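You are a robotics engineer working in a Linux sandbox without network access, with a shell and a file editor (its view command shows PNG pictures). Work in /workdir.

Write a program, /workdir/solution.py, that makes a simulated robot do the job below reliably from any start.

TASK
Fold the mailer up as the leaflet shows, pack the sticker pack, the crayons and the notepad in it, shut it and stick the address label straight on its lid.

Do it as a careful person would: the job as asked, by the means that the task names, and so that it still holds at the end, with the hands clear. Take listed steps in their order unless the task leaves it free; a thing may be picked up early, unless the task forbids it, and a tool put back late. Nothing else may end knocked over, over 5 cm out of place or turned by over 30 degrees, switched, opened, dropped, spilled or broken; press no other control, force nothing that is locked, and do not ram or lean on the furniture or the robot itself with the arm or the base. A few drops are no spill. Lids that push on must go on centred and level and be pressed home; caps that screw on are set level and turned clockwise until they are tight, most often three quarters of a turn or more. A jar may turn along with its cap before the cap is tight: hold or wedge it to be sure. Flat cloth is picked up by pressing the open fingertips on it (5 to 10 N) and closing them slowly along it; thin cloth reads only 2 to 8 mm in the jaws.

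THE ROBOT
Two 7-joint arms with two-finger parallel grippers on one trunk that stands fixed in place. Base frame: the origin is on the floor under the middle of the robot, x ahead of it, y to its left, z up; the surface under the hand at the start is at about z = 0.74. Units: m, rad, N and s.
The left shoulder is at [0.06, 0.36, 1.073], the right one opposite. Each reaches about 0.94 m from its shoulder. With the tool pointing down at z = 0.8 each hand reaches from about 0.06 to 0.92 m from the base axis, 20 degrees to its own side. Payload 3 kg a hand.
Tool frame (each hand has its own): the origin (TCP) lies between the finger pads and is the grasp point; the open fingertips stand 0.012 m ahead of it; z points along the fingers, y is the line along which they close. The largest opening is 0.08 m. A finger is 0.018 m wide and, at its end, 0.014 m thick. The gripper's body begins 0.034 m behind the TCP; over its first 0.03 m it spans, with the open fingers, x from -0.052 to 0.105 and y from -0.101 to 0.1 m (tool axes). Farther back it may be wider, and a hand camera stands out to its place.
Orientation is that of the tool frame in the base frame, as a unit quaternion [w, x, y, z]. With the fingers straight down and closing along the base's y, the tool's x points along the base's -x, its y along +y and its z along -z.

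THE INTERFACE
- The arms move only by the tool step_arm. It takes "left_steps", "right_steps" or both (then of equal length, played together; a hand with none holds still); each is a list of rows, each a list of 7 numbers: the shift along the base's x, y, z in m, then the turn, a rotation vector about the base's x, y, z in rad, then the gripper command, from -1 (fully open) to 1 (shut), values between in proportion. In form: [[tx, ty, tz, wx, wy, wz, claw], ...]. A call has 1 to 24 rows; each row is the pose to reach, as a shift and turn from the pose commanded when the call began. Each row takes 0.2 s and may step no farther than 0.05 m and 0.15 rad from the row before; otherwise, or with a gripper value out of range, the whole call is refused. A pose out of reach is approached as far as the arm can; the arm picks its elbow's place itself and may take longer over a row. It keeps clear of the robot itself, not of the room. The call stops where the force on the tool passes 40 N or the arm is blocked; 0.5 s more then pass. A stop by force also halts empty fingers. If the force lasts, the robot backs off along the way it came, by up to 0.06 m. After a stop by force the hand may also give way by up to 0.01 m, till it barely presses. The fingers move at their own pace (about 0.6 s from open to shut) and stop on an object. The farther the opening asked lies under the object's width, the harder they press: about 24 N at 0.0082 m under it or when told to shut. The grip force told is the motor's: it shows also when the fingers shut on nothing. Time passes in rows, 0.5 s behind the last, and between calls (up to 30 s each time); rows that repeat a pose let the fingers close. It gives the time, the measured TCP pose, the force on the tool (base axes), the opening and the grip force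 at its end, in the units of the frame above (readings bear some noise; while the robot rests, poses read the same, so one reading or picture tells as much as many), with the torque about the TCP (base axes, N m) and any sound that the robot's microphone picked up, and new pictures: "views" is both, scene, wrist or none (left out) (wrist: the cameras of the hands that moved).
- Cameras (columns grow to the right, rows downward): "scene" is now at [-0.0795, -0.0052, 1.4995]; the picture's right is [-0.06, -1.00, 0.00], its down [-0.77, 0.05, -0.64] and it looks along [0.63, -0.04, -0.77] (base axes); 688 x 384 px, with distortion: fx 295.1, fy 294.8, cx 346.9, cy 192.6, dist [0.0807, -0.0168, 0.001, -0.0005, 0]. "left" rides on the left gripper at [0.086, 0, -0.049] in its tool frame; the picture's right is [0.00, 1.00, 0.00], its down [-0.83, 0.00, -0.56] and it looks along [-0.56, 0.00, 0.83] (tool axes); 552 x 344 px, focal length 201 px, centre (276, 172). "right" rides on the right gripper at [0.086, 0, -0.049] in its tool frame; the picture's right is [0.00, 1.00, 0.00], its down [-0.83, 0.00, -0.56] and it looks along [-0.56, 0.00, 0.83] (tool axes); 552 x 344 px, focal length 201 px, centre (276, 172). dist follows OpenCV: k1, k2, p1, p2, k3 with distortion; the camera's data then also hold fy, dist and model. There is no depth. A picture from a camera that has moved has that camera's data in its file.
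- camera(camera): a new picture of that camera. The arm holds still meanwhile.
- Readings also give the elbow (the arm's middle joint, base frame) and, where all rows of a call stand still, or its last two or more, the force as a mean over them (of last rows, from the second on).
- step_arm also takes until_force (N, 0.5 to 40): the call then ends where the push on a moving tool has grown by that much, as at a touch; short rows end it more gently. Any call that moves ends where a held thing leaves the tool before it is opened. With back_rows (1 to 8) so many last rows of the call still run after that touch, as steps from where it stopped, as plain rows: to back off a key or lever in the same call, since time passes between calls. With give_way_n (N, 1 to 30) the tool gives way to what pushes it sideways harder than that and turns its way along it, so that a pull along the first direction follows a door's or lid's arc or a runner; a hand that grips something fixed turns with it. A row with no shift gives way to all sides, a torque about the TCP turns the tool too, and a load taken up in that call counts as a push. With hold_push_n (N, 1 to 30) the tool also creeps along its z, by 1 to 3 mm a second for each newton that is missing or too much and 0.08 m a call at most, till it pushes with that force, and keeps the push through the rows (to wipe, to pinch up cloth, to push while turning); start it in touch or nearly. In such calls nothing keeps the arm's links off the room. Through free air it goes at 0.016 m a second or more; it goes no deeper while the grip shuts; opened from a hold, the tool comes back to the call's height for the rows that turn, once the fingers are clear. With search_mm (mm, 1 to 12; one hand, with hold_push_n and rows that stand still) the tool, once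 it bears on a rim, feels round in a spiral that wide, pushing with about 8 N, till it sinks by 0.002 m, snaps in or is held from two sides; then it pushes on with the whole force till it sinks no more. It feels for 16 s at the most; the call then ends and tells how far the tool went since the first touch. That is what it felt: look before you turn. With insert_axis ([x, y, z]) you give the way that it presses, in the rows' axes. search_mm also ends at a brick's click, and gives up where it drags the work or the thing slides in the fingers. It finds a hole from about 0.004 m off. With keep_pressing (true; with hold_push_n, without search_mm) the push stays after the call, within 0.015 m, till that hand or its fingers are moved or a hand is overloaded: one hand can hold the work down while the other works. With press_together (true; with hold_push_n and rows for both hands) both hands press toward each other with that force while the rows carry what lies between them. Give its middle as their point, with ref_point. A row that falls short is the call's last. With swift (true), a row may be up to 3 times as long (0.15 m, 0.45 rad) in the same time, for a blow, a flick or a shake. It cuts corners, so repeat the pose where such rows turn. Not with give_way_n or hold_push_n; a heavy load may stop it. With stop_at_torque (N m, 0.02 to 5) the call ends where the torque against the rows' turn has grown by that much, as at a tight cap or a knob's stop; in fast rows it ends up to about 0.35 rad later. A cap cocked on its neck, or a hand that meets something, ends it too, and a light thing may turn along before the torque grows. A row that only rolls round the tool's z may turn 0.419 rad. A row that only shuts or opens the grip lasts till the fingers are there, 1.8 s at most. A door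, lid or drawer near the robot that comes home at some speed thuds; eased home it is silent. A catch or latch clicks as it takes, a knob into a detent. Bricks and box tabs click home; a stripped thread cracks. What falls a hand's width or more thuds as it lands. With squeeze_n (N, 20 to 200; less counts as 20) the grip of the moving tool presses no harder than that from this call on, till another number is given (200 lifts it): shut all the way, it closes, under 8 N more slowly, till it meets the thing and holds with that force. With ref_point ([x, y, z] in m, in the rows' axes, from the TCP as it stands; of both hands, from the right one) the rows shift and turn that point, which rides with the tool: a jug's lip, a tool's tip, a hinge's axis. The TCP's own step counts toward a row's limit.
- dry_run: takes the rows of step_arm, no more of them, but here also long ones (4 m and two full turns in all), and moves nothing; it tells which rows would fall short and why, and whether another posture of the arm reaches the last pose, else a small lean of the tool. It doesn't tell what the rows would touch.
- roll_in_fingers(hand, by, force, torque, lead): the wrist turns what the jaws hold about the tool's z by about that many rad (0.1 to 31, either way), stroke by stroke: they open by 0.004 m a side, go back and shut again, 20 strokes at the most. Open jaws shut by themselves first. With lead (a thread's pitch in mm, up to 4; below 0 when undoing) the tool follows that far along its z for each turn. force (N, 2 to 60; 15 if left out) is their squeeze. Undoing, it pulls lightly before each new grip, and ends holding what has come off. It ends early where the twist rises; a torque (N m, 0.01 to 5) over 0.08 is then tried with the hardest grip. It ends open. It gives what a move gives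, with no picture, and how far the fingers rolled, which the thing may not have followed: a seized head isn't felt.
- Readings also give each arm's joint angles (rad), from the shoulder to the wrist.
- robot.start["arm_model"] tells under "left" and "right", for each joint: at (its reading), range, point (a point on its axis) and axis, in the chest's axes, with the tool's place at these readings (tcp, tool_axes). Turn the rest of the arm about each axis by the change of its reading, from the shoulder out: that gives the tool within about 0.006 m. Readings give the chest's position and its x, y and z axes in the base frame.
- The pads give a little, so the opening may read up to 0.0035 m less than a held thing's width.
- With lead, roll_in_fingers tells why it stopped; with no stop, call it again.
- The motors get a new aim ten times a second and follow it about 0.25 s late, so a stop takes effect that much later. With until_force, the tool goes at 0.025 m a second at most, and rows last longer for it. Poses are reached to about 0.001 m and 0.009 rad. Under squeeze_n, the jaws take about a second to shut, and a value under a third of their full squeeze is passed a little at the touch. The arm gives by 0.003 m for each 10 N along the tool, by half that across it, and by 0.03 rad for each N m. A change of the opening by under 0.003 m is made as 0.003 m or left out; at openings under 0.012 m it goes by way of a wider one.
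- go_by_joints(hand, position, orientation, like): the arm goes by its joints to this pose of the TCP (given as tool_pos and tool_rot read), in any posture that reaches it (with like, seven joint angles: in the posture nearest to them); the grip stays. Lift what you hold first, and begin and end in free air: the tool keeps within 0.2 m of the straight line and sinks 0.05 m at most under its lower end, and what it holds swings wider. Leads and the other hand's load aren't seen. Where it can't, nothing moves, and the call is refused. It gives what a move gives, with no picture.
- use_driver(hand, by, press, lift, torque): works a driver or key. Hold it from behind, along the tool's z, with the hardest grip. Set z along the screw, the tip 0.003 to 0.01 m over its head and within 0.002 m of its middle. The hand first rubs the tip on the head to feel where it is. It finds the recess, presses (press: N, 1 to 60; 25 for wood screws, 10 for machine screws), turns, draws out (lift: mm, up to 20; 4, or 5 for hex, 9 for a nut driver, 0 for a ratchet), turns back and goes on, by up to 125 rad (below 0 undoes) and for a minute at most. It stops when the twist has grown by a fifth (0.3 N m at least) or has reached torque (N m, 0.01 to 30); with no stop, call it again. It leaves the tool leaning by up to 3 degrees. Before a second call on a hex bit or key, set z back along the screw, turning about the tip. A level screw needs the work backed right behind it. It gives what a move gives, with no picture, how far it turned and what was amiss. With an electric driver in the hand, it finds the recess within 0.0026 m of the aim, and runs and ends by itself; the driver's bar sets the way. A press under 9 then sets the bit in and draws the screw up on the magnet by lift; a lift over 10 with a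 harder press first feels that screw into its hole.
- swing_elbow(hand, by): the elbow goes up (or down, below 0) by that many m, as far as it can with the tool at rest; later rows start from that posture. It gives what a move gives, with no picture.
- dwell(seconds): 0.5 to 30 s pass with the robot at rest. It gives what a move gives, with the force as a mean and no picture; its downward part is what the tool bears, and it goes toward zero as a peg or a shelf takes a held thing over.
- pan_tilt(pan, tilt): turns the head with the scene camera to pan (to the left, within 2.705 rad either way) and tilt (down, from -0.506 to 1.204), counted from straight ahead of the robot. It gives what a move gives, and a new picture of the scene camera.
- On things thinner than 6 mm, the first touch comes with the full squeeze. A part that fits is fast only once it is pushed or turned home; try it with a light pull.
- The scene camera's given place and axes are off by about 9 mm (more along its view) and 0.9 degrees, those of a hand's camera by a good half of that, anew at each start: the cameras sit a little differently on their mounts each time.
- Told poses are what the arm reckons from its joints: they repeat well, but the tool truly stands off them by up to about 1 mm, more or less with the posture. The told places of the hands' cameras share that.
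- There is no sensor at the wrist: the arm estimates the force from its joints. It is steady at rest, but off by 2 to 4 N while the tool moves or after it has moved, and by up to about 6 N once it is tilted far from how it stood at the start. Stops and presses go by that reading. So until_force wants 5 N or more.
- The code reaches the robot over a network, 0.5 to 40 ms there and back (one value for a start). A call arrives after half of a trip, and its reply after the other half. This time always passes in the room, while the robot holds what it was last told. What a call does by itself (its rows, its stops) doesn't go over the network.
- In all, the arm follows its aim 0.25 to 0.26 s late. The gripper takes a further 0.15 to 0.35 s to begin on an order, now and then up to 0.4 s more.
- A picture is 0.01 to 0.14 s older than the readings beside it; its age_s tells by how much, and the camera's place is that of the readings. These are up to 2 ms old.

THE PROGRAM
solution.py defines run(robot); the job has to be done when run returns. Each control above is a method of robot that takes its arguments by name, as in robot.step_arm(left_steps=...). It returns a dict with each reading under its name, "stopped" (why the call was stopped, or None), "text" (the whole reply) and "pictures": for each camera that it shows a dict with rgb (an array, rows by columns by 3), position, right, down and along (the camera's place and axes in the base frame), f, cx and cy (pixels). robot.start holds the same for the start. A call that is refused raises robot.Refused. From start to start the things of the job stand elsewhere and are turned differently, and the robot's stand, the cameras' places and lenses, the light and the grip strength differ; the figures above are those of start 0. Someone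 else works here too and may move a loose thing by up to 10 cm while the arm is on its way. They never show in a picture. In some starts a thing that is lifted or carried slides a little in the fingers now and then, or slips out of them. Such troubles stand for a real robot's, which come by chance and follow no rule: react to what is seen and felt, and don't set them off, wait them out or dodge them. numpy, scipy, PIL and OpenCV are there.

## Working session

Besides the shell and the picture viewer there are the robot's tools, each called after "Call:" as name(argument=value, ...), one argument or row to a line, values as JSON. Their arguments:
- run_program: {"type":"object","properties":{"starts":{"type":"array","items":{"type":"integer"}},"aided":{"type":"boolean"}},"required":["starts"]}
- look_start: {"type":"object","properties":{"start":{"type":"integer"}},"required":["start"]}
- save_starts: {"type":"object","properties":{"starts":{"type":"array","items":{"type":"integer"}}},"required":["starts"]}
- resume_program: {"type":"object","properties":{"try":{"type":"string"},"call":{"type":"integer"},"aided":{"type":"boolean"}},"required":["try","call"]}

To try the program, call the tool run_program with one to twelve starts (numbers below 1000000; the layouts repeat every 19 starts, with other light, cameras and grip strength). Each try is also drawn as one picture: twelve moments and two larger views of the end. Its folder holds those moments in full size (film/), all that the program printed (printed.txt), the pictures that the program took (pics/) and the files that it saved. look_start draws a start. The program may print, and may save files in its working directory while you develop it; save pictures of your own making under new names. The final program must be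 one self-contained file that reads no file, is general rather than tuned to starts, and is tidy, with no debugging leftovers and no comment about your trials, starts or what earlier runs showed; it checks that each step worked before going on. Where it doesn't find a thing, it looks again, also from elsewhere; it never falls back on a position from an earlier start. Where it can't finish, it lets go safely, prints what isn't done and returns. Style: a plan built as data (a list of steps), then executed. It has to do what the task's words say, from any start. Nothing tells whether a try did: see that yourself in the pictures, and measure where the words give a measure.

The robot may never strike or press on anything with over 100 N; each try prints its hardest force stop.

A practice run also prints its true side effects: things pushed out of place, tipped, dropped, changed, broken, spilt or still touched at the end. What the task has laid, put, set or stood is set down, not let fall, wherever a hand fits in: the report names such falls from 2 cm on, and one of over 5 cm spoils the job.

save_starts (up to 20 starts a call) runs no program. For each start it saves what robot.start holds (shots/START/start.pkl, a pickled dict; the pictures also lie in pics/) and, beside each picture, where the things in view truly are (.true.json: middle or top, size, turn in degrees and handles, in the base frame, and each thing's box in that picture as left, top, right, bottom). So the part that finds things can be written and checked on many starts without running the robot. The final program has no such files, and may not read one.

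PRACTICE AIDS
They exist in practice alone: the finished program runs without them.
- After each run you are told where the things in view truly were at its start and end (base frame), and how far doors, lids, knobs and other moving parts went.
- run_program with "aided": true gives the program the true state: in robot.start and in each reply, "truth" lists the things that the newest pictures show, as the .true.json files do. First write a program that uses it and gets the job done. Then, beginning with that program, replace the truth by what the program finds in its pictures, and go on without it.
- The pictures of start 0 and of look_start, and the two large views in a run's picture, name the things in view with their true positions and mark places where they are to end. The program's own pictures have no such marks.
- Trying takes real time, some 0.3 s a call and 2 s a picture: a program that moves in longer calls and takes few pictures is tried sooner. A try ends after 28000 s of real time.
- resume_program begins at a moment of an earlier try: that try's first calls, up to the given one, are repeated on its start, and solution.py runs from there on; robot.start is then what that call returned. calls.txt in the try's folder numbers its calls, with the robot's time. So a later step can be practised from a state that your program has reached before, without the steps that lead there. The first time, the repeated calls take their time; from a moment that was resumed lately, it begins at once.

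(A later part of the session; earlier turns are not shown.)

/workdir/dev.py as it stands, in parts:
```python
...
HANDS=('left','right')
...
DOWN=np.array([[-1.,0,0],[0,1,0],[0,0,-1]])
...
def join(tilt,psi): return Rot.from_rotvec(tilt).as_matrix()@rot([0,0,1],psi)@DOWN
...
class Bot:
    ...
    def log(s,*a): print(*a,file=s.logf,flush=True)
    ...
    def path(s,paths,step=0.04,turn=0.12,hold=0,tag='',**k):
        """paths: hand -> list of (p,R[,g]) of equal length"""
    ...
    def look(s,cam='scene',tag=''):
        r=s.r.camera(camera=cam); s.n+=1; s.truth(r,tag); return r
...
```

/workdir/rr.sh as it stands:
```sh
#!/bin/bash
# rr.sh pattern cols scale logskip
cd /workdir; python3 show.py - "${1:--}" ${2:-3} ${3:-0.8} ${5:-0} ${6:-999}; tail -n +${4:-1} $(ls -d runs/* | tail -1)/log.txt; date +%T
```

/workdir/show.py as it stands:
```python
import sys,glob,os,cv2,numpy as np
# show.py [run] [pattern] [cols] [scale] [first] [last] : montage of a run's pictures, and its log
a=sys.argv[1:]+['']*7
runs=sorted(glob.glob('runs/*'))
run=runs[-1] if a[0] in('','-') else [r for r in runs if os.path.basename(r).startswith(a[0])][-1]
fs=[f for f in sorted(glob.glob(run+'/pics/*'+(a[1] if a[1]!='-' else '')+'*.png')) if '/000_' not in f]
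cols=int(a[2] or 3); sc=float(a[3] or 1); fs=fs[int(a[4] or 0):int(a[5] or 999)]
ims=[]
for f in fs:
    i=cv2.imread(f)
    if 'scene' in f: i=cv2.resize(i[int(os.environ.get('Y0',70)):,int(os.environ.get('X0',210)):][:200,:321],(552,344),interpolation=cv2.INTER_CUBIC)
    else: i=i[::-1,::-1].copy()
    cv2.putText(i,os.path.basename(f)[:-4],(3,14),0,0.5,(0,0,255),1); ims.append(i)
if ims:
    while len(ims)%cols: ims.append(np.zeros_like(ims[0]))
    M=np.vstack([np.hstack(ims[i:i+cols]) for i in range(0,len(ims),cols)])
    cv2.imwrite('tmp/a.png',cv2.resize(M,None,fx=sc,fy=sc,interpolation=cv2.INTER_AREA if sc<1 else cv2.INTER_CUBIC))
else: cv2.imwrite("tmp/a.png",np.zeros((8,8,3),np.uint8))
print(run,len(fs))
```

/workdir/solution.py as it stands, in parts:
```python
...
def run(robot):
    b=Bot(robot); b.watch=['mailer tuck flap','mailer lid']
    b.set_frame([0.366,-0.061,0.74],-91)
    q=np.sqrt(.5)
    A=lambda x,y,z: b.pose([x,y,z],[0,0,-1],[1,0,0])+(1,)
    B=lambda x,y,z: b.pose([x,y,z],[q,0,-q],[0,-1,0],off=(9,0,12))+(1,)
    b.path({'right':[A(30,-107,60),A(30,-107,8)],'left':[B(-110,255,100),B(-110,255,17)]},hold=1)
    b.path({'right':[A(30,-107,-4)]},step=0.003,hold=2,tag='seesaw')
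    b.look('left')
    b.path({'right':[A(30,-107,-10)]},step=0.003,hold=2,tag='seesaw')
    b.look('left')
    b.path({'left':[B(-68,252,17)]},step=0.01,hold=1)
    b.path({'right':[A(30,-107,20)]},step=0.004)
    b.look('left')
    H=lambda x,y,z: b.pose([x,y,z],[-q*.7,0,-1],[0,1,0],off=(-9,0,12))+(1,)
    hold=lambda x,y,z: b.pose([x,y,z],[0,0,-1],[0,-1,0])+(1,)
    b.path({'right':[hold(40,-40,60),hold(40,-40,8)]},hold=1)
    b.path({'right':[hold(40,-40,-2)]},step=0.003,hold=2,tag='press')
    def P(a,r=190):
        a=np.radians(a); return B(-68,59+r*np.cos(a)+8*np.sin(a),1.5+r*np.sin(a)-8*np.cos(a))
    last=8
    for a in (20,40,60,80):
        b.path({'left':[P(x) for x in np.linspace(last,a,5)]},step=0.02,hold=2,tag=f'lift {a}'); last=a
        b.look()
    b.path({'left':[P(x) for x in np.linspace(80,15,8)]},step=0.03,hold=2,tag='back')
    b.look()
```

View /workdir/tmp/a.png

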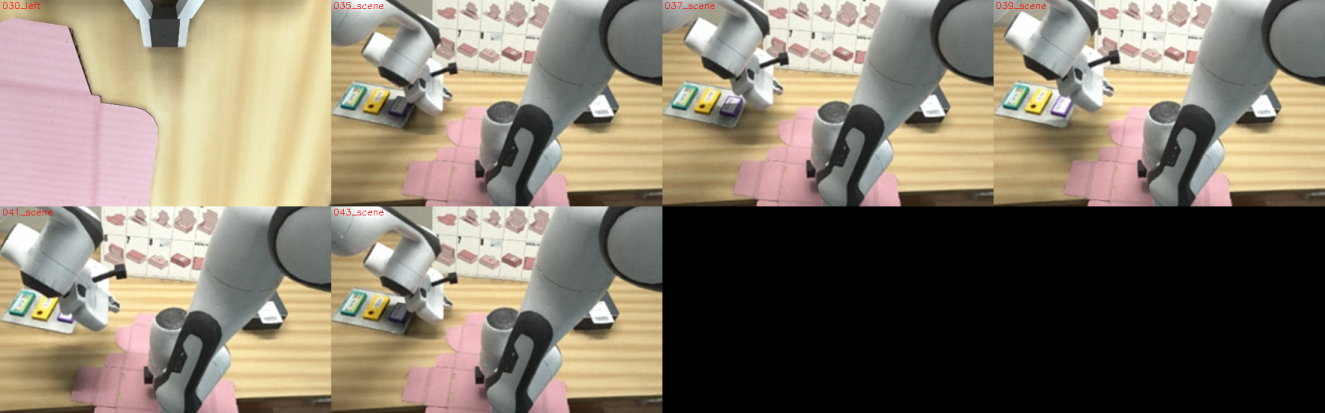

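```bash
cd /workdir && python3 - <<'EOF'
s=open('solution.py').read()
s=s.replace("""    b.path({'right':[A(30,-107,-4)]},step=0.003,hold=2,tag='seesaw')
    b.look('left')
    b.path({'right':[A(30,-107,-10)]},step=0.003,hold=2,tag='seesaw')
""","""    b.path({'right':[A(30,-115,-3.5)]},step=0.003,hold=2,tag='seesaw')
""").replace("A(30,-107,60),A(30,-107,8)","A(30,-115,60),A(30,-115,8)").replace("A(30,-107,20)","A(30,-115,20)")
s=s.replace("B(-68,252,17)]},step=0.01,hold=1)","B(-66,250,30)]},step=0.01,hold=1)").replace("B(-110,255,17)","B(-110,250,30)").replace("B(-68,59","B(-66,59")
s=s.replace("(20,40,60,80)","(20,40,60,80,95)").replace("linspace(80,15,8)","linspace(95,15,8)")
open('solution.py','w').write(s)
EOF
```

```text
(no output)
```

Call:
resume_program(
  try="018_start0",
  call=15,
  aided=true,
)

```text
start 0: the program ran to its end; ended at 56 s after 20 calls; force stops 0; side effects: mailer is still touched; mailer left dust is still touched; picture: runs/025_start0/film.png
truly, at the start (base frame, m): mailer middle [0.471, -0.109, 0.741], turned -103.0 degrees; sticker pack middle [0.639, 0.254, 0.752], turned -17.0 degrees; mailer inside top [0.475, -0.11, 0.743], turned -103.0 degrees; crayons middle [0.662, 0.329, 0.753], turned -15.0 degrees; notepad middle [0.616, 0.176, 0.752], turned -18.0 degrees; address label middle [0.531, -0.439, 0.815], turned -89.0 degrees; order tray middle [0.64, 0.255, 0.745], turned -17.0 degrees; mailer left inner wall middle [0.516, 0.078, 0.741], turned to 0.0 degrees (shut 90.0, open 0.0); mailer right wall top middle [0.434, -0.264, 0.741], turned to 0.0 degrees (shut 90.0, open 0.0); mailer right outer wall middle [0.441, -0.233, 0.741], turned to -0.0 degrees (shut 90.0, open 0.0); mailer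 right back ear middle [0.527, -0.247, 0.741], turned to 0.0 degrees (shut 90.0, open 0.0); mailer right inner wall middle [0.426, -0.295, 0.741], turned to 0.0 degrees (shut 90.0, open 0.0); mailer left wall top middle [0.508, 0.047, 0.741], turned to 0.0 degrees (shut 90.0, open 0.0); mailer right front ear middle [0.358, -0.206, 0.741], turned to -0.0 degrees (shut 90.0, open 0.0); mailer right lid wing middle [0.616, -0.255, 0.741], turned to 0.0 degrees (shut 90.0, open 0.0); label feeder middle [0.572, -0.438, 0.777], turned -89.0 degrees
truly, at the end (base frame, m): mailer middle [0.363, -0.064, 0.741], turned -92.0 degrees; sticker pack middle [0.639, 0.254, 0.752], turned -17.0 degrees; mailer inside top [0.367, -0.064, 0.743], turned -92.0 degrees; crayons middle [0.662, 0.329, 0.753], turned -15.0 degrees; notepad middle [0.616, 0.176, 0.752], turned -18.0 degrees; address label middle [0.531, -0.439, 0.815], turned -89.0 degrees; mailer front wall middle [0.276, -0.06, 0.742], turned to 1.4 degrees (shut 90.0, open 0.0); mailer left lid wing middle [0.535, 0.039, 0.784], turned to -1.6 degrees (shut 90.0, open 0.0); mailer tuck flap middle [0.605, -0.072, 0.818], turned to 1.3 degrees (shut 90.0, open 0.0); mailer right front ear middle [0.272, -0.181, 0.742], turned to 0.3 degrees (shut 90.0, open 0.0); mailer right outer wall middle [0.359, -0.191, 0.742], turned to 0.6 degrees (shut 90.0, open 0.0); mailer lid middle [0.53, -0.07, 0.784], turned to 4.3 degrees (shut 90.0, open 0.0); mailer back wall middle [0.45, -0.067, 0.751], turned to 19.4 degrees (shut 90.0, open 0.0); mailer right inner wall middle [0.356, -0.255, 0.743], turned to -0.0 degrees (shut 90.0, open 0.0); mailer left front ear middle [0.281, 0.061, 0.742], turned to 0.1 degrees (shut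 90.0, open 0.0); mailer left back ear middle [0.453, 0.054, 0.751], turned to 0.1 degrees (shut 90.0, open 0.0)
truly, parts that move: mailer left inner wall turns from 90 (shut) to 0 (open) degrees: 0 at the start, 0 to 0 on the way, -0 at the end; mailer right wall top turns from 90 (shut) to 0 (open) degrees: 0 at the start, 0 to 0.4 on the way, 0.4 at the end; mailer right outer wall turns from 90 (shut) to 0 (open) degrees: -0 at the start, -0 to 0.6 on the way, 0.6 at the end; mailer right back ear turns from 90 (shut) to 0 (open) degrees: 0 at the start, 0 to 0 on the way, 0 at the end; mailer right inner wall turns from 90 (shut) to 0 (open) degrees: 0 at the start, 0 to 0 on the way, -0 at the end; mailer left wall top turns from 90 (shut) to 0 (open) degrees: 0 at the start, 0 to 0.5 on the way, 0.5 at the end; mailer right front ear turns from 90 (shut) to 0 (open) degrees: -0 at the start, -0 to 0.3 on the way, 0.3 at the end; mailer right lid wing turns from 90 (shut) to 0 (open) degrees: 0 at the start, 0 to 0 on the way, 0 at the end
```

```bash
cd /workdir && Y0=70 ./rr.sh - 4 0.6 1 2
```

```text
runs/025_start0 6
1  t=31.9 l -116.9,249.5,23.4 F -1.0,1.7,-1.2 o0 | r 29.9,-114.7,7.4 F -0.1,1.2,-0.4 o0  
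2 seesaw t=33.7 l -116.4,249.1,23.5 F -0.7,1.8,-0.7 o0 | r 29.5,-114.7,-2.8 F 1.2,1.6,2.9 o0  
   truth  mailer [ 0. -1. 13.] yaw -91.0 tilt 8 FW=-3.7 [tuck flap [ -2. 254.  46.]] [lid [ -2. 172.  35.]]
4  t=35.4 l -72.2,249.3,23.3 F -0.2,0.9,0.0 o0 | r 29.4,-115.2,-3.0 F 0.3,0.6,2.8 o0  
5  t=37.1 l -72.5,249.5,23.2 F -0.3,0.9,-0.2 o0 | r 29.9,-114.8,19.9 F 1.6,0.5,-0.4 o0  
   truth  mailer [ 2. -2. 12.] yaw -92.0 tilt 8 FW=-1.3 [tuck flap [  5. 253.  44.]] [lid [  4. 171.  34.]]
7  t=41.0 l -72.7,249.5,23.3 F -1.0,0.3,-0.9 o0 | r 39.8,-40.4,8.0 F 0.8,0.9,-0.7 o0  
8 press t=42.8 l -72.4,249.2,23.2 F -1.2,-0.2,-1.8 o0 | r 39.8,-39.8,3.4 F 2.9,-1.0,14.3 o0  
9 lift 20 t=44.7 l -72.4,238.9,52.0 F -0.6,-0.4,-3.3 o0 | r 39.9,-39.6,3.6 F 3.1,-0.6,15.2 o0  
   truth  mailer [ 3. -2.  2.] yaw -93.0 tilt 1 FW=1.3 [tuck flap [ 10. 242.  73.]] L=9.6 [lid [  8. 166.  40.]] BW=13.5
11 lift 40 t=46.6 l -72.6,208.8,110.2 F -1.2,-1.0,-3.4 o0 | r 39.9,-39.3,3.9 F 4.4,1.2,16.9 o0  
   truth  mailer [ 3. -1.  3.] yaw -93.0 tilt 2 FW=1.8 [tuck flap [ 10. 205. 136.]] L=11.2 [lid [  8. 147.  77.]] BW=32.2
13 lift 60 t=48.6 l -72.5,160.3,155.4 F 1.0,1.0,-3.7 o0 | r 39.9,-39.2,3.8 F 3.8,1.4,15.9 o0  
   truth  mailer [ 4. -1.  2.] yaw -93.0 tilt 1 FW=1.4 [tuck flap [  9. 148. 179.]] L=10.6 [lid [  8. 114. 103.]] BW=54.7
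15 lift 80 t=50.5 l -72.4,99.2,180.3 F 1.2,1.8,-1.7 o0 | r 39.8,-39.1,3.6 F 3.6,2.0,15.6 o0  
   truth  mailer [ 4. -1.  1.] yaw -93.0 tilt 0 FW=1.4 [tuck flap [  8.  82. 198.]] BW=76.2 L=9.7 [lid [  7.  76. 115.]]
17 lift 95 t=52.4 l -75.0,51.8,185.3 F -4.1,5.8,-0.8 o0 | r 39.4,-40.3,4.3 F 3.4,-3.3,18.0 o0  
   truth  mailer [ 2. -3.  4.] yaw -92.0 tilt 2 FW=1.5 TF=2.1 [tuck flap [  3.  33. 199.]] BW=79.5 L=21.8 [lid [  4.  52. 118.]]
19 back t=56.4 l -73.1,243.4,36.7 F -0.5,-0.0,-1.7 o0 | r 39.3,-40.2,3.4 F 2.6,0.0,14.9 o0  
   truth  mailer [ 3. -3.  1.] yaw -92.0 tilt 0 FW=1.4 LLW=-1.6 TF=1.3 [tuck flap [  7. 239.  78.]] L=4.3 [lid [  6. 164.  44.]] BW=19.4
10:59:47
```

View /workdir/tmp/a.png

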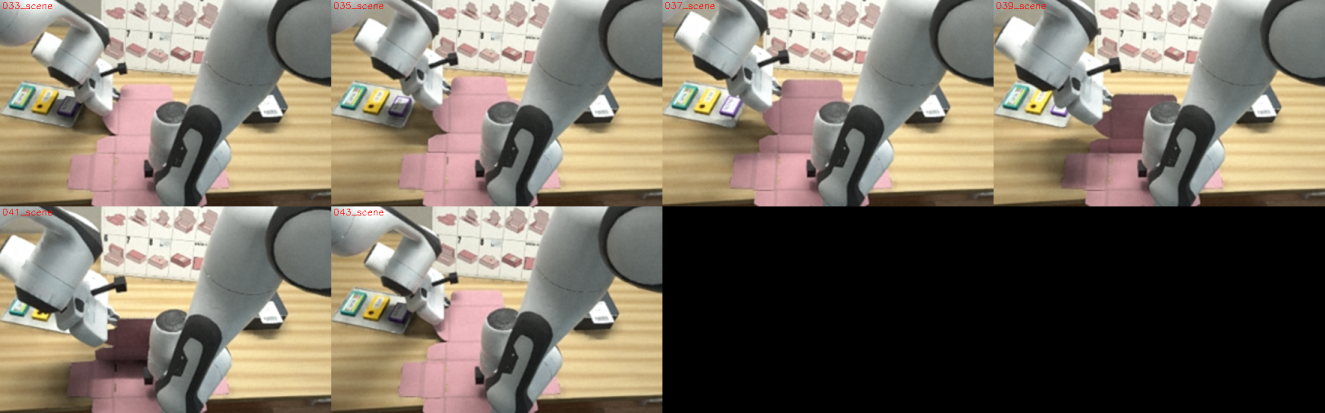

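```bash
cd /workdir && cat > solution.py <<'EOF'
import sys; sys.path.insert(0,'/workdir')
from dev import *
def run(robot):
    b=Bot(robot)
    for h in HANDS:
        for sg in (1,-1):
            rows=[[0,0,0,0,0,float(np.radians((sg*a+180)%360-180)),-1] for a in range(15,285,15)]
            r=robot.dry_run(**{h+'_steps':rows})
            b.log(h,sg,r['text'][:420].replace('\n',' '))
    b.path({'left':[(np.array([0.5,0.15,0.9]),DOWN)],'right':[(np.array([0.5,-0.15,0.9]),DOWN)]})
    r=robot.dry_run(right_steps=[[0,0.01*i,0,0,0,0,-1] for i in range(1,20)]); b.log(r.keys(),r['text'][:600])
    r=robot.dry_run(right_steps=[[0,0.005*i,0,0,0,0,-1] for i in range(1,20)],left_steps=[[0,-0.005*i,0,0,0,0,-1] for i in range(1,20)]); b.log(r['text'][:600])
    b.log(b.last['text'])
EOF
```

```text
(no output)
```

Call:
run_program(
  starts=[0],
  aided=true,
)

```text
start 0: the program ran to its end; ended at 2 s after 7 calls; force stops 0; side effects: none; picture: runs/026_start0/film.png
truly, at the start (base frame, m): mailer middle [0.471, -0.109, 0.741], turned -103.0 degrees; sticker pack middle [0.639, 0.254, 0.752], turned -17.0 degrees; mailer inside top [0.475, -0.11, 0.743], turned -103.0 degrees; crayons middle [0.662, 0.329, 0.753], turned -15.0 degrees; notepad middle [0.616, 0.176, 0.752], turned -18.0 degrees; address label middle [0.531, -0.439, 0.815], turned -89.0 degrees; order tray middle [0.64, 0.255, 0.745], turned -17.0 degrees; mailer left inner wall middle [0.516, 0.078, 0.741], turned to 0.0 degrees (shut 90.0, open 0.0); mailer right wall top middle [0.434, -0.264, 0.741], turned to 0.0 degrees (shut 90.0, open 0.0); mailer right outer wall middle [0.441, -0.233, 0.741], turned to -0.0 degrees (shut 90.0, open 0.0); mailer right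 back ear middle [0.527, -0.247, 0.741], turned to 0.0 degrees (shut 90.0, open 0.0); mailer right inner wall middle [0.426, -0.295, 0.741], turned to 0.0 degrees (shut 90.0, open 0.0); mailer left wall top middle [0.508, 0.047, 0.741], turned to 0.0 degrees (shut 90.0, open 0.0); mailer right front ear middle [0.358, -0.206, 0.741], turned to -0.0 degrees (shut 90.0, open 0.0); mailer right lid wing middle [0.616, -0.255, 0.741], turned to 0.0 degrees (shut 90.0, open 0.0); label feeder middle [0.572, -0.438, 0.777], turned -89.0 degrees
truly, at the end (base frame, m): mailer middle [0.471, -0.109, 0.741], turned -103.0 degrees; sticker pack middle [0.639, 0.254, 0.752], turned -17.0 degrees; mailer inside top [0.475, -0.11, 0.743], turned -103.0 degrees; crayons middle [0.662, 0.329, 0.753], turned -15.0 degrees; notepad middle [0.616, 0.176, 0.752], turned -18.0 degrees; address label middle [0.531, -0.439, 0.815], turned -89.0 degrees; mailer back wall middle [0.557, -0.129, 0.741], turned to -0.0 degrees (shut 90.0, open 0.0); mailer left inner wall middle [0.516, 0.078, 0.741], turned to 0.0 degrees (shut 90.0, open 0.0); mailer right back ear middle [0.527, -0.247, 0.741], turned to 0.0 degrees (shut 90.0, open 0.0); mailer right outer wall middle [0.441, -0.233, 0.741], turned to -0.0 degrees (shut 90.0, open 0.0); mailer left wall top middle [0.508, 0.047, 0.741], turned to 0.0 degrees (shut 90.0, open 0.0); mailer front wall middle [0.386, -0.088, 0.741], turned to 0.0 degrees (shut 90.0, open 0.0); mailer right wall top middle [0.434, -0.264, 0.741], turned to 0.0 degrees (shut 90.0, open 0.0); mailer left outer wall middle [0.501, 0.015, 0.741], turned to -0.0 degrees (shut 90.0, open 0.0); mailer lid middle [0.64, -0.149, 0.741], turned to -0.0 degrees (shut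 90.0, open 0.0); mailer left front ear middle [0.415, 0.029, 0.741], turned to -0.0 degrees (shut 90.0, open 0.0)
truly, parts that move: mailer left inner wall turns from 90 (shut) to 0 (open) degrees: 0 at the start, 0 to 0 on the way, 0 at the end; mailer right wall top turns from 90 (shut) to 0 (open) degrees: 0 at the start, 0 to 0 on the way, 0 at the end; mailer right outer wall turns from 90 (shut) to 0 (open) degrees: -0 at the start, -0 to -0 on the way, -0 at the end; mailer right back ear turns from 90 (shut) to 0 (open) degrees: 0 at the start, 0 to 0 on the way, 0 at the end; mailer right inner wall turns from 90 (shut) to 0 (open) degrees: 0 at the start, 0 to 0 on the way, 0 at the end; mailer left wall top turns from 90 (shut) to 0 (open) degrees: 0 at the start, 0 to 0 on the way, 0 at the end; mailer right front ear turns from 90 (shut) to 0 (open) degrees: -0 at the start, -0 to -0 on the way, -0 at the end; mailer right lid wing turns from 90 (shut) to 0 (open) degrees: 0 at the start, 0 to 0 on the way, 0 at the end
```

```bash
cd /workdir && ./rr.sh
```

```text
runs/026_start0 0
left 1 left hand would fall short: row 11 (row 11: joint 2, 7 at its end (1 is at the shoulder); short by 0.001 m and 0.122 rad; another posture of the arm reaches the last pose)
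left -1 left hand would fall short: row 13 (row 13: joint 2, 7 at its end (1 is at the shoulder); short by 0.001 m and 0.122 rad; another posture of the arm reaches the last pose)
right 1 right hand would fall short: row 12, 13 (row 12: joint 2, 7 at its end (1 is at the shoulder); short by 0.002 m and 0.332 rad; another posture of the arm reaches the last pose)
right -1 right hand would fall short: row 11, 12, 13 (row 11: joint 2, 7 at its end (1 is at the shoulder); short by 0.001 m and 0.07 rad; another posture of the arm reaches the last pose)
1  t=1.7 l 499.9,149.3,888.0 F -0.4,0.5,2.7 o80 | r 500.1,-150.3,887.7 F 0.7,-0.1,-1.8 o80  
dict_keys(['stopped', 'text', 'every row is in reach', 'truth', 'pictures']) every row is in reach
every row is in reach
time: 1.7
left_tool_pos: [0.4999, 0.1493, 0.9]
left_tool_rot: [-0.001, 0.001, 1.0, 0.001]
left_wrist_force: [-0.4, 0.5, 2.7]
left_torque: [-0.1, 0.07, -0.04]
left_opening: 0.08
left_grip_force: 0.0
left_joint angles: [0.258, 0.11, 0.185, 2.436, -0.037, 0.6, 0.473]
left_elbow: [0.168, 0.316, 1.3779]
right_tool_pos: [0.5001, -0.1503, 0.8997]
right_tool_rot: [0.0, 0.001, 1.0, 0.0]
right_wrist_force: [0.7, -0.1, -1.8]
right_torque: [-0.01, -0.01, -0.1]
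right_opening: 0.08
right_grip_force: 0.0
right_joint angles: [0.204, 0.11, 0.237, 2.44, -0.045, 0.595, 0.48]
right_elbow: [0.1681, -0.3179, 1.3779]
left joints allow a turn about the tool's z of: [4.189, -1.571]
right joints allow a turn about the tool's z of: [1.571, -4.189]
chest position: [0.0002, -0.0002, 1.0728]
chest axes: [[1.0, 0.0001, -0.0001], [-0.0001, 1.0, 0.0], [0.0001, 0.0, 1.0]]
head pan, tilt: [-0.061, 0.881]
11:02:30
```

```bash
cd /workdir && ls runs/025_start0/film runs/023_start0/film | head -40; python3 -c "
import cv2,glob
f=sorted(glob.glob('runs/025_start0/film/*.png')); print([cv2.imread(x).shape for x in f[:2]])
f2=sorted(glob.glob('runs/023_start0/film/*.png'))
import numpy as np
a=cv2.imread(f[9]); b=cv2.imread(f2[3]); cv2.imwrite('tmp/a.png',np.hstack([a,b]))"
```

```text
runs/023_start0/film:
00_27s.png
01_34s.png
02_47s.png
03_54s.png
04_64s.png
05_102s.png
06_110s.png
07_171s.png
08_205s.png
09_210s.png
10_220s.png
11_221s.png

runs/025_start0/film:
00_27s.png
01_32s.png
02_37s.png
03_43s.png
04_45s.png
05_47s.png
06_47s.png
07_49s.png
08_50s.png
09_52s.png
10_56s.png
11_56s.png
[(400, 640, 3), (400, 640, 3)]
```

View /workdir/tmp/a.png

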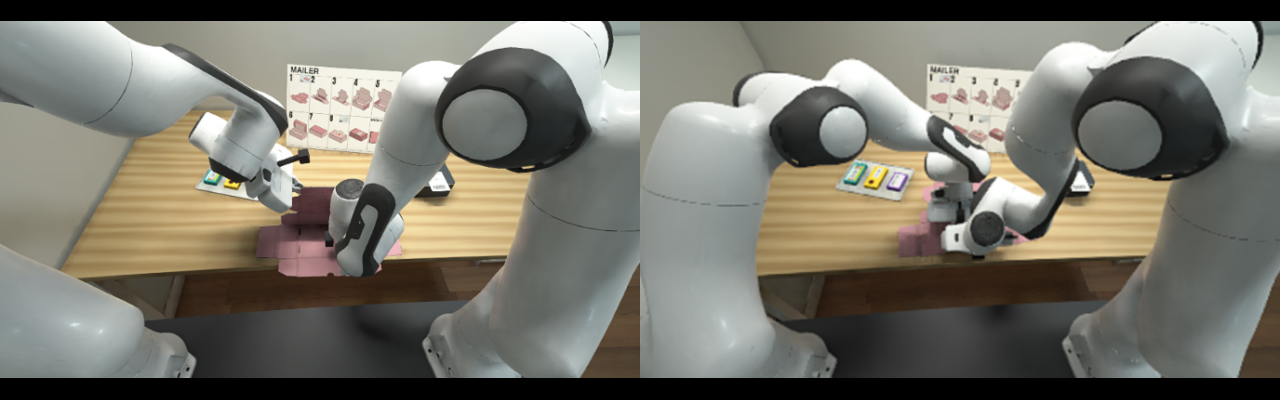

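```bash
mkdir -p /workdir/src && cd /workdir && cat > model.py <<'EOF'
"""Offline stand-in for the robot: kinematics and clearances only."""
import numpy as np, pickle
from scipy.spatial.transform import Rotation as Rot
START=pickle.load(open('/workdir/shots/0/start.pkl','rb'))
CH=np.array([0,0,1.073])
def rodr(a,t):
    K=np.array([[0,-a[2],a[1]],[a[2],0,-a[0]],[-a[1],a[0],0]]); return np.eye(3)+np.sin(t)*K+(1-np.cos(t))*K@K
class Arm:
    def __init__(s,h):
        m=START['arm_model'][h]; s.h=h
        s.q0=np.array(m['at']); s.lim=np.array(m['range']); s.P=np.array(m['point'])+CH
        s.A=np.array(m['axis']); s.A/=np.linalg.norm(s.A,axis=1)[:,None]
        s.t=np.array(m['tcp'])+CH; s.T=Rot.from_matrix(np.array(m['tool_axes']).T).as_matrix(); s.q=s.q0.copy()
    def fk(s,q):
        R=np.eye(3); d=np.zeros(3); P=[];A=[]
        for i in range(7):
            p=R@s.P[i]+d; a=R@s.A[i]; P.append(p);A.append(a)
            Q=rodr(a,q[i]-s.q0[i]); R=Q@R; d=Q@(d-p)+p
        return R@s.t+d,R@s.T,np.array(P),np.array(A)
    def ik(s,p,R,q=None,n=40):
        q=(s.q if q is None else q).copy()
        for it in range(n):
            t,T,P,A=s.fk(q); e=np.r_[p-t,0.3*Rot.from_matrix(R@T.T).as_rotvec()]
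            J=np.vstack([np.cross(A,t-P).T,0.3*A.T])
            lo=q-s.lim[:,0]; hi=s.lim[:,1]-q
            push=np.clip(0.25-lo,0,1)-np.clip(0.25-hi,0,1)
            if np.linalg.norm(e)<2e-4 and it>=3: break
            w=np.ones(7)
            for k in range(3):
                Jw=J*w; Ji=Jw.T@np.linalg.inv(Jw@Jw.T+1e-5*np.eye(6))
                dq=w*(Ji@e)+(w*((np.eye(7)-Ji@Jw)@(push*0.4)) if it<6 else 0)
                bad=((q+dq<s.lim[:,0])|(q+dq>s.lim[:,1]))&(w>0)&(np.minimum(lo,hi)<1e-3)
                if not bad.any(): break
                w[bad]=0
            m=np.abs(dq).max()
            q=np.clip(q+dq*min(1,0.25/max(m,1e-9)),s.lim[:,0],s.lim[:,1])
        t,T,P,A=s.fk(q)
        return q,np.linalg.norm(np.r_[p-t,0.3*Rot.from_matrix(R@T.T).as_rotvec()])
    def capsules(s):
        t,T,P,A=s.fk(s.q); z=T[:,2]; tip=t+0.012*z
        y5=A[5]*(1 if s.h=='right' else -1); w=P[4]; f=A[4]*np.sign(A[4]@(w-P[3]))
        e5=w-0.384*f; j7=tip-0.219*z
        return [('upper',P[0],P[2],.075),('elbow',P[3]-.06*A[3],P[3]+.06*A[3],.062),('fore',e5,w-.22*f,.062),
                ('bar',w-.2*f+.04*y5,w+.09*y5,.04),('cap',w+.07*y5,w,.05),('l6',w,j7,.048),('j7',tip-.19*z,tip-.258*z,.045),('l7',tip-.155*z,tip-.16*z,.05)]
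def hand_boxes(w):
    """(name, centre, half) in the tool frame, m"""
    B=[('slab',(0,0,-46),(20,102,12)),('slab',(0,0,-88),(30,102,30)),('box',(-40,0,-73),(12,17,23)),('cam',(97,0,-73),(18,15,20)),('strut',(42,0,-98),(14,6,8)),('strut',(68,0,-86),(14,6,8))]
    for g in (1,-1): B+=[('finger',(0,g*(w/2+7),2),(9,7,10)),('finger',(0,g*(w/2+12),-21),(9,12,13))]
    return [(n,np.array(c)/1000,np.array(h)/1000) for n,c,h in B]
def box_points(c,h):
    g=[np.linspace(-a,a,max(2,int(2*a/0.012)+1)) for a in h]
    P=np.stack(np.meshgrid(*g,indexing='ij'),-1).reshape(-1,3); return c+P[(np.abs(np.abs(P)-h)<1e-9).sum(1)>=1]
_cache={}
def hand_points(w):
    k=int(round(w/4))*4
    if k not in _cache:
        L=[(n,box_points(c,h)) for n,c,h in hand_boxes(k)]
        _cache[k]=(np.vstack([p for n,p in L]),np.concatenate([[n]*len(p) for n,p in L]))
    return _cache[k]
def sd_box(P,c,h):
    d=np.abs(P-c)-h; return np.linalg.norm(np.maximum(d,0),axis=-1)+np.minimum(d.max(-1),0)
def sd_cap(P,a,b,r):
    u=b-a; t=np.clip((P-a)@u/(u@u),0,1); return np.linalg.norm(P-a-t[:,None]*u,axis=1)-r
class Fake:
    class Refused(Exception): pass
    def __init__(s,start=0,obstacles=()):
        st=pickle.load(open(f'/workdir/shots/{start}/start.pkl','rb')); s.start=st
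        s.arm={h:Arm(h) for h in ('left','right')}; s.w={h:80 for h in s.arm}; s.p={};s.R={}
        for h,a in s.arm.items():
            a.q=np.array(st[h+'_joint angles']); s.p[h],s.R[h]=a.fk(a.q)[:2]
        s.obst=list(obstacles)+[('stand',np.array([-.03,0,.64]),np.eye(3),np.array([.2,.6,.1]))]
        s.t=0; s.worst={}; s.tag=''; s.extra=None; s.trace=[]
    def cloud(s,h):
        P,n=hand_points(s.w[h]); P=P@s.R[h].T+s.p[h]; r=np.zeros(len(P)); caps=s.arm[h].capsules()
        C=np.vstack([np.linspace(a,b,6) for _,a,b,_ in caps])
        return np.vstack([P,C]),np.r_[r,np.repeat([c[3] for c in caps],6)],np.r_[n,np.repeat([c[0] for c in caps],6)],caps
    def note(s,kind,v,what):
        k=(s.tag,kind)
        if k not in s.worst or v<s.worst[k][0]: s.worst[k]=(v,what)
    def check(s,moved):
        C={h:s.cloud(h) for h in s.arm}
        P,r,n,_=C['left']; Q=(P-s.p['right'])@s.R['right']
        for name,d in [(m,sd_box(Q,c,h)) for m,c,h in hand_boxes(s.w['right'])]+[(m,sd_cap(P,a,b,q)) for m,a,b,q in C['right'][3]]:
            i=np.argmin(d-r); s.note('arms',1000*(d-r)[i],f'{n[i]}/{name}')
        for h in moved:
            P,r,n,_=C[h]; body=n!='finger'
            on=P[:,0]>s.edge; z=np.where(on&body,P[:,2]-r-.74,1); i=np.argmin(z); s.note('table',1000*z[i],f'{h[0]} {n[i]}')
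            for name,c,R,half in s.obst+(s.extra() if s.extra else []):
                d=sd_box((P-c)@R,0,half)-r
                if name.startswith('m '): d=np.where(body,d,1)
                if name=='stand': d=np.where((n=='upper'),1,d)
                i=np.argmin(d); s.note('mailer' if name.startswith('m ') else 'room',1000*d[i],f'{h[0]} {n[i]}/{name}')
    edge=0.24
    def reply(s):
        r={'stopped':None,'text':'','time':round(s.t,1),'pictures':{}}
        for h in s.arm:
            r[h+'_tool_pos']=s.p[h].copy(); r[h+'_tool_rot']=np.roll(Rot.from_matrix(s.R[h]).as_quat(),1)
            r[h+'_wrist_force']=np.zeros(3); r[h+'_opening']=s.w[h]/1000; r[h+'_joint angles']=s.arm[h].q.copy(); r[h+'_elbow']=s.arm[h].fk(s.arm[h].q)[2][3]
        return r
    def step_arm(s,left_steps=None,right_steps=None,**k):
        rows={h:r for h,r in (('left',left_steps),('right',right_steps)) if r}; base={h:(s.p[h],s.R[h]) for h in rows}
        for i in range(len(next(iter(rows.values())))):
            change=False
            for h,r in rows.items():
                if i and r[i]==r[i-1]: continue
                change=True
                s.p[h]=base[h][0]+r[i][:3]; s.R[h]=Rot.from_rotvec(r[i][3:6]).as_matrix()@base[h][1]; s.w[h]=(1-r[i][6])*40
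                a=s.arm[h]; a.q,e=a.ik(s.p[h],s.R[h]); m=np.minimum(a.q-a.lim[:,0],a.lim[:,1]-a.q)
                s.note('reach',np.degrees(m.min()) if e<1e-3 else -1000*e,f'{h[0]} j{m.argmin()+1}')
            if change: s.check(rows)
            s.t+=.2
        s.t+=.5; return s.reply()
    def go_by_joints(s,hand,position,orientation,like=None):
        a=s.arm[hand]; p=np.array(position); R=Rot.from_quat(np.roll(orientation,-1)).as_matrix()
        q,e=a.ik(p,R,np.array(like),200); q0=a.q.copy()
        for t in np.linspace(0,1,8)[1:]:
            a.q=q0+(q-q0)*t; s.p[hand],s.R[hand]=a.fk(a.q)[:2]; s.check([hand])
        s.p[hand],s.R[hand]=p,R; s.t+=3; return s.reply()
    def dwell(s,seconds): s.t+=seconds; return s.reply()
    def report(s,limits=dict(reach=3,arms=15,table=6,room=10,mailer=3),everything=False):
        out=[]
        for tag in dict.fromkeys(k[0] for k in s.worst):
            L=[f'{k[1]} {v[0]:.0f} ({v[1]})' for k,v in s.worst.items() if k[0]==tag and (everything or v[0]<limits[k[1]])]
            if L: out.append(f'{tag}: '+', '.join(L))
        return out
EOF
python3 - <<'EOF'
import sys; sys.path.insert(0,'/workdir')
from model import *
import glob,json
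a=Arm('left'); print(a.fk(np.array([0.258, 0.11, 0.185, 2.436, -0.037, 0.6, 0.473]))[:2])
a=Arm('right'); print(a.fk(np.array([0.204, 0.11, 0.237, 2.44, -0.045, 0.595, 0.48]))[0])
D=np.array([[-1.,0,0],[0,1,0],[0,0,-1]])
p0=a.fk(a.q)[0]
for t in np.linspace(0,1,6): a.q,e=a.ik(p0+(np.array([.5,-.15,.9])-p0)*t,D)
print(a.q.round(3),e)
from viz import *
import cv2
fs=sorted(glob.glob('runs/00*/pics/*right.png'))
print(len(fs))
EOF
ls runs/ | head -30; python3 -c "
import json
d=json.load(open('/workdir/start0/pics/000_scene.json')); print(d)
import glob
f=glob.glob('/workdir/shots/0/pics/*scene.true.json')[0]; d=json.load(open(f)); print(json.dumps(d)[:1500])"
```

```text
(array([0.50021898, 0.1496701 , 0.90002833]), array([[-9.99998517e-01, -3.45426384e-04, -1.68702040e-03],
       [-3.48136657e-04,  9.99998649e-01,  1.60651479e-03],
       [ 1.68646319e-03,  1.60709973e-03, -9.99997287e-01]]))
[ 0.49971307 -0.15032437  0.89949164]
[ 0.199  0.11   0.242  2.438 -0.047  0.597  0.479] 4.6579551347752114e-09
38
002_start0
003_start0
004_start0
005_start0
006_start0
007_start0
008_start0
009_start0
010_start0
011_start0
012_start0
013_start0
014_start0
015_start0
016_start0
017_start0
018_start0
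019_start0
020_start0
021_start0
022_start0
023_start0
024_start0
025_start0
026_start0
{'position': [-0.0795, -0.0052, 1.4995], 'right': [-0.0619, -0.9981, 0.0], 'down': [-0.7702, 0.0478, -0.6361], 'along': [0.6348, -0.0394, -0.7716], 'f': 295.1, 'cx': 346.9, 'cy': 192.6, 'fy': 294.8, 'dist': [0.0807, -0.0168, 0.001, -0.0005, 0], 'model': 'radial', 'age_s': 0.025}
{"time_s": 0.0, "things": [{"name": "mailer", "centre": [0.471, -0.109, 0.741], "size": [0.196, 0.118, 0.003], "yaw": -103.0, "tilt": 0, "foot_top_z": [0.74, 0.743], "box": [330, 187, 397, 226]}, {"name": "sticker pack", "centre": [0.639, 0.254, 0.752], "size": [0.1, 0.05, 0.017], "yaw": -17.0, "tilt": 0, "foot_top_z": [0.744, 0.761], "box": [240, 156, 267, 182]}, {"name": "mailer inside", "top": [0.475, -0.11, 0.743], "size": [0.152, 0.091], "yaw": -103.0}, {"name": "crayons", "centre": [0.662, 0.329, 0.753], "size": [0.098, 0.046, 0.018], "yaw": -15.0, "tilt": 0, "foot_top_z": [0.744, 0.762], "box": [218, 151, 245, 178]}, {"name": "notepad", "centre": [0.616, 0.176, 0.752], "size": [0.076, 0.05, 0.016], "yaw": -18.0, "tilt": 0, "foot_top_z": [0.744, 0.76], "box": [265, 162, 288, 184]}, {"name": "address label", "centre": [0.531, -0.439, 0.815], "size": [0.06, 0.085, 0.0], "yaw": -89.0, "tilt": 0, "foot_top_z": [0.815, 0.815], "box": [456, 162, 484, 183]}, {"name": "order tray", "centre": [0.64, 0.255, 0.745], "size": [0.16, 0.24, 0.01], "yaw": -17.0, "tilt": 0, "foot_top_z": [0.74, 0.75], "box": [210, 148, 295, 194]}, {"name": "mailer left inner wall", "centre": [0.516, 0.078, 0.741], "handles": [[0.52, 0.098, 0.741]], "moves": "turns", "axis": [0.97, -0.23, 0.0], "pivot": [0.509, 0.05, 0.741], "now": 0.0, "shut_open": [90.0, 0.0], "box": [293, 183, 319, 213]}, {"name": "mailer right wall top", "centre": [0.434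, -0.264, 0.741], "moves": "turns", "axis": [-0.97, 0.23, 0.0], 
```

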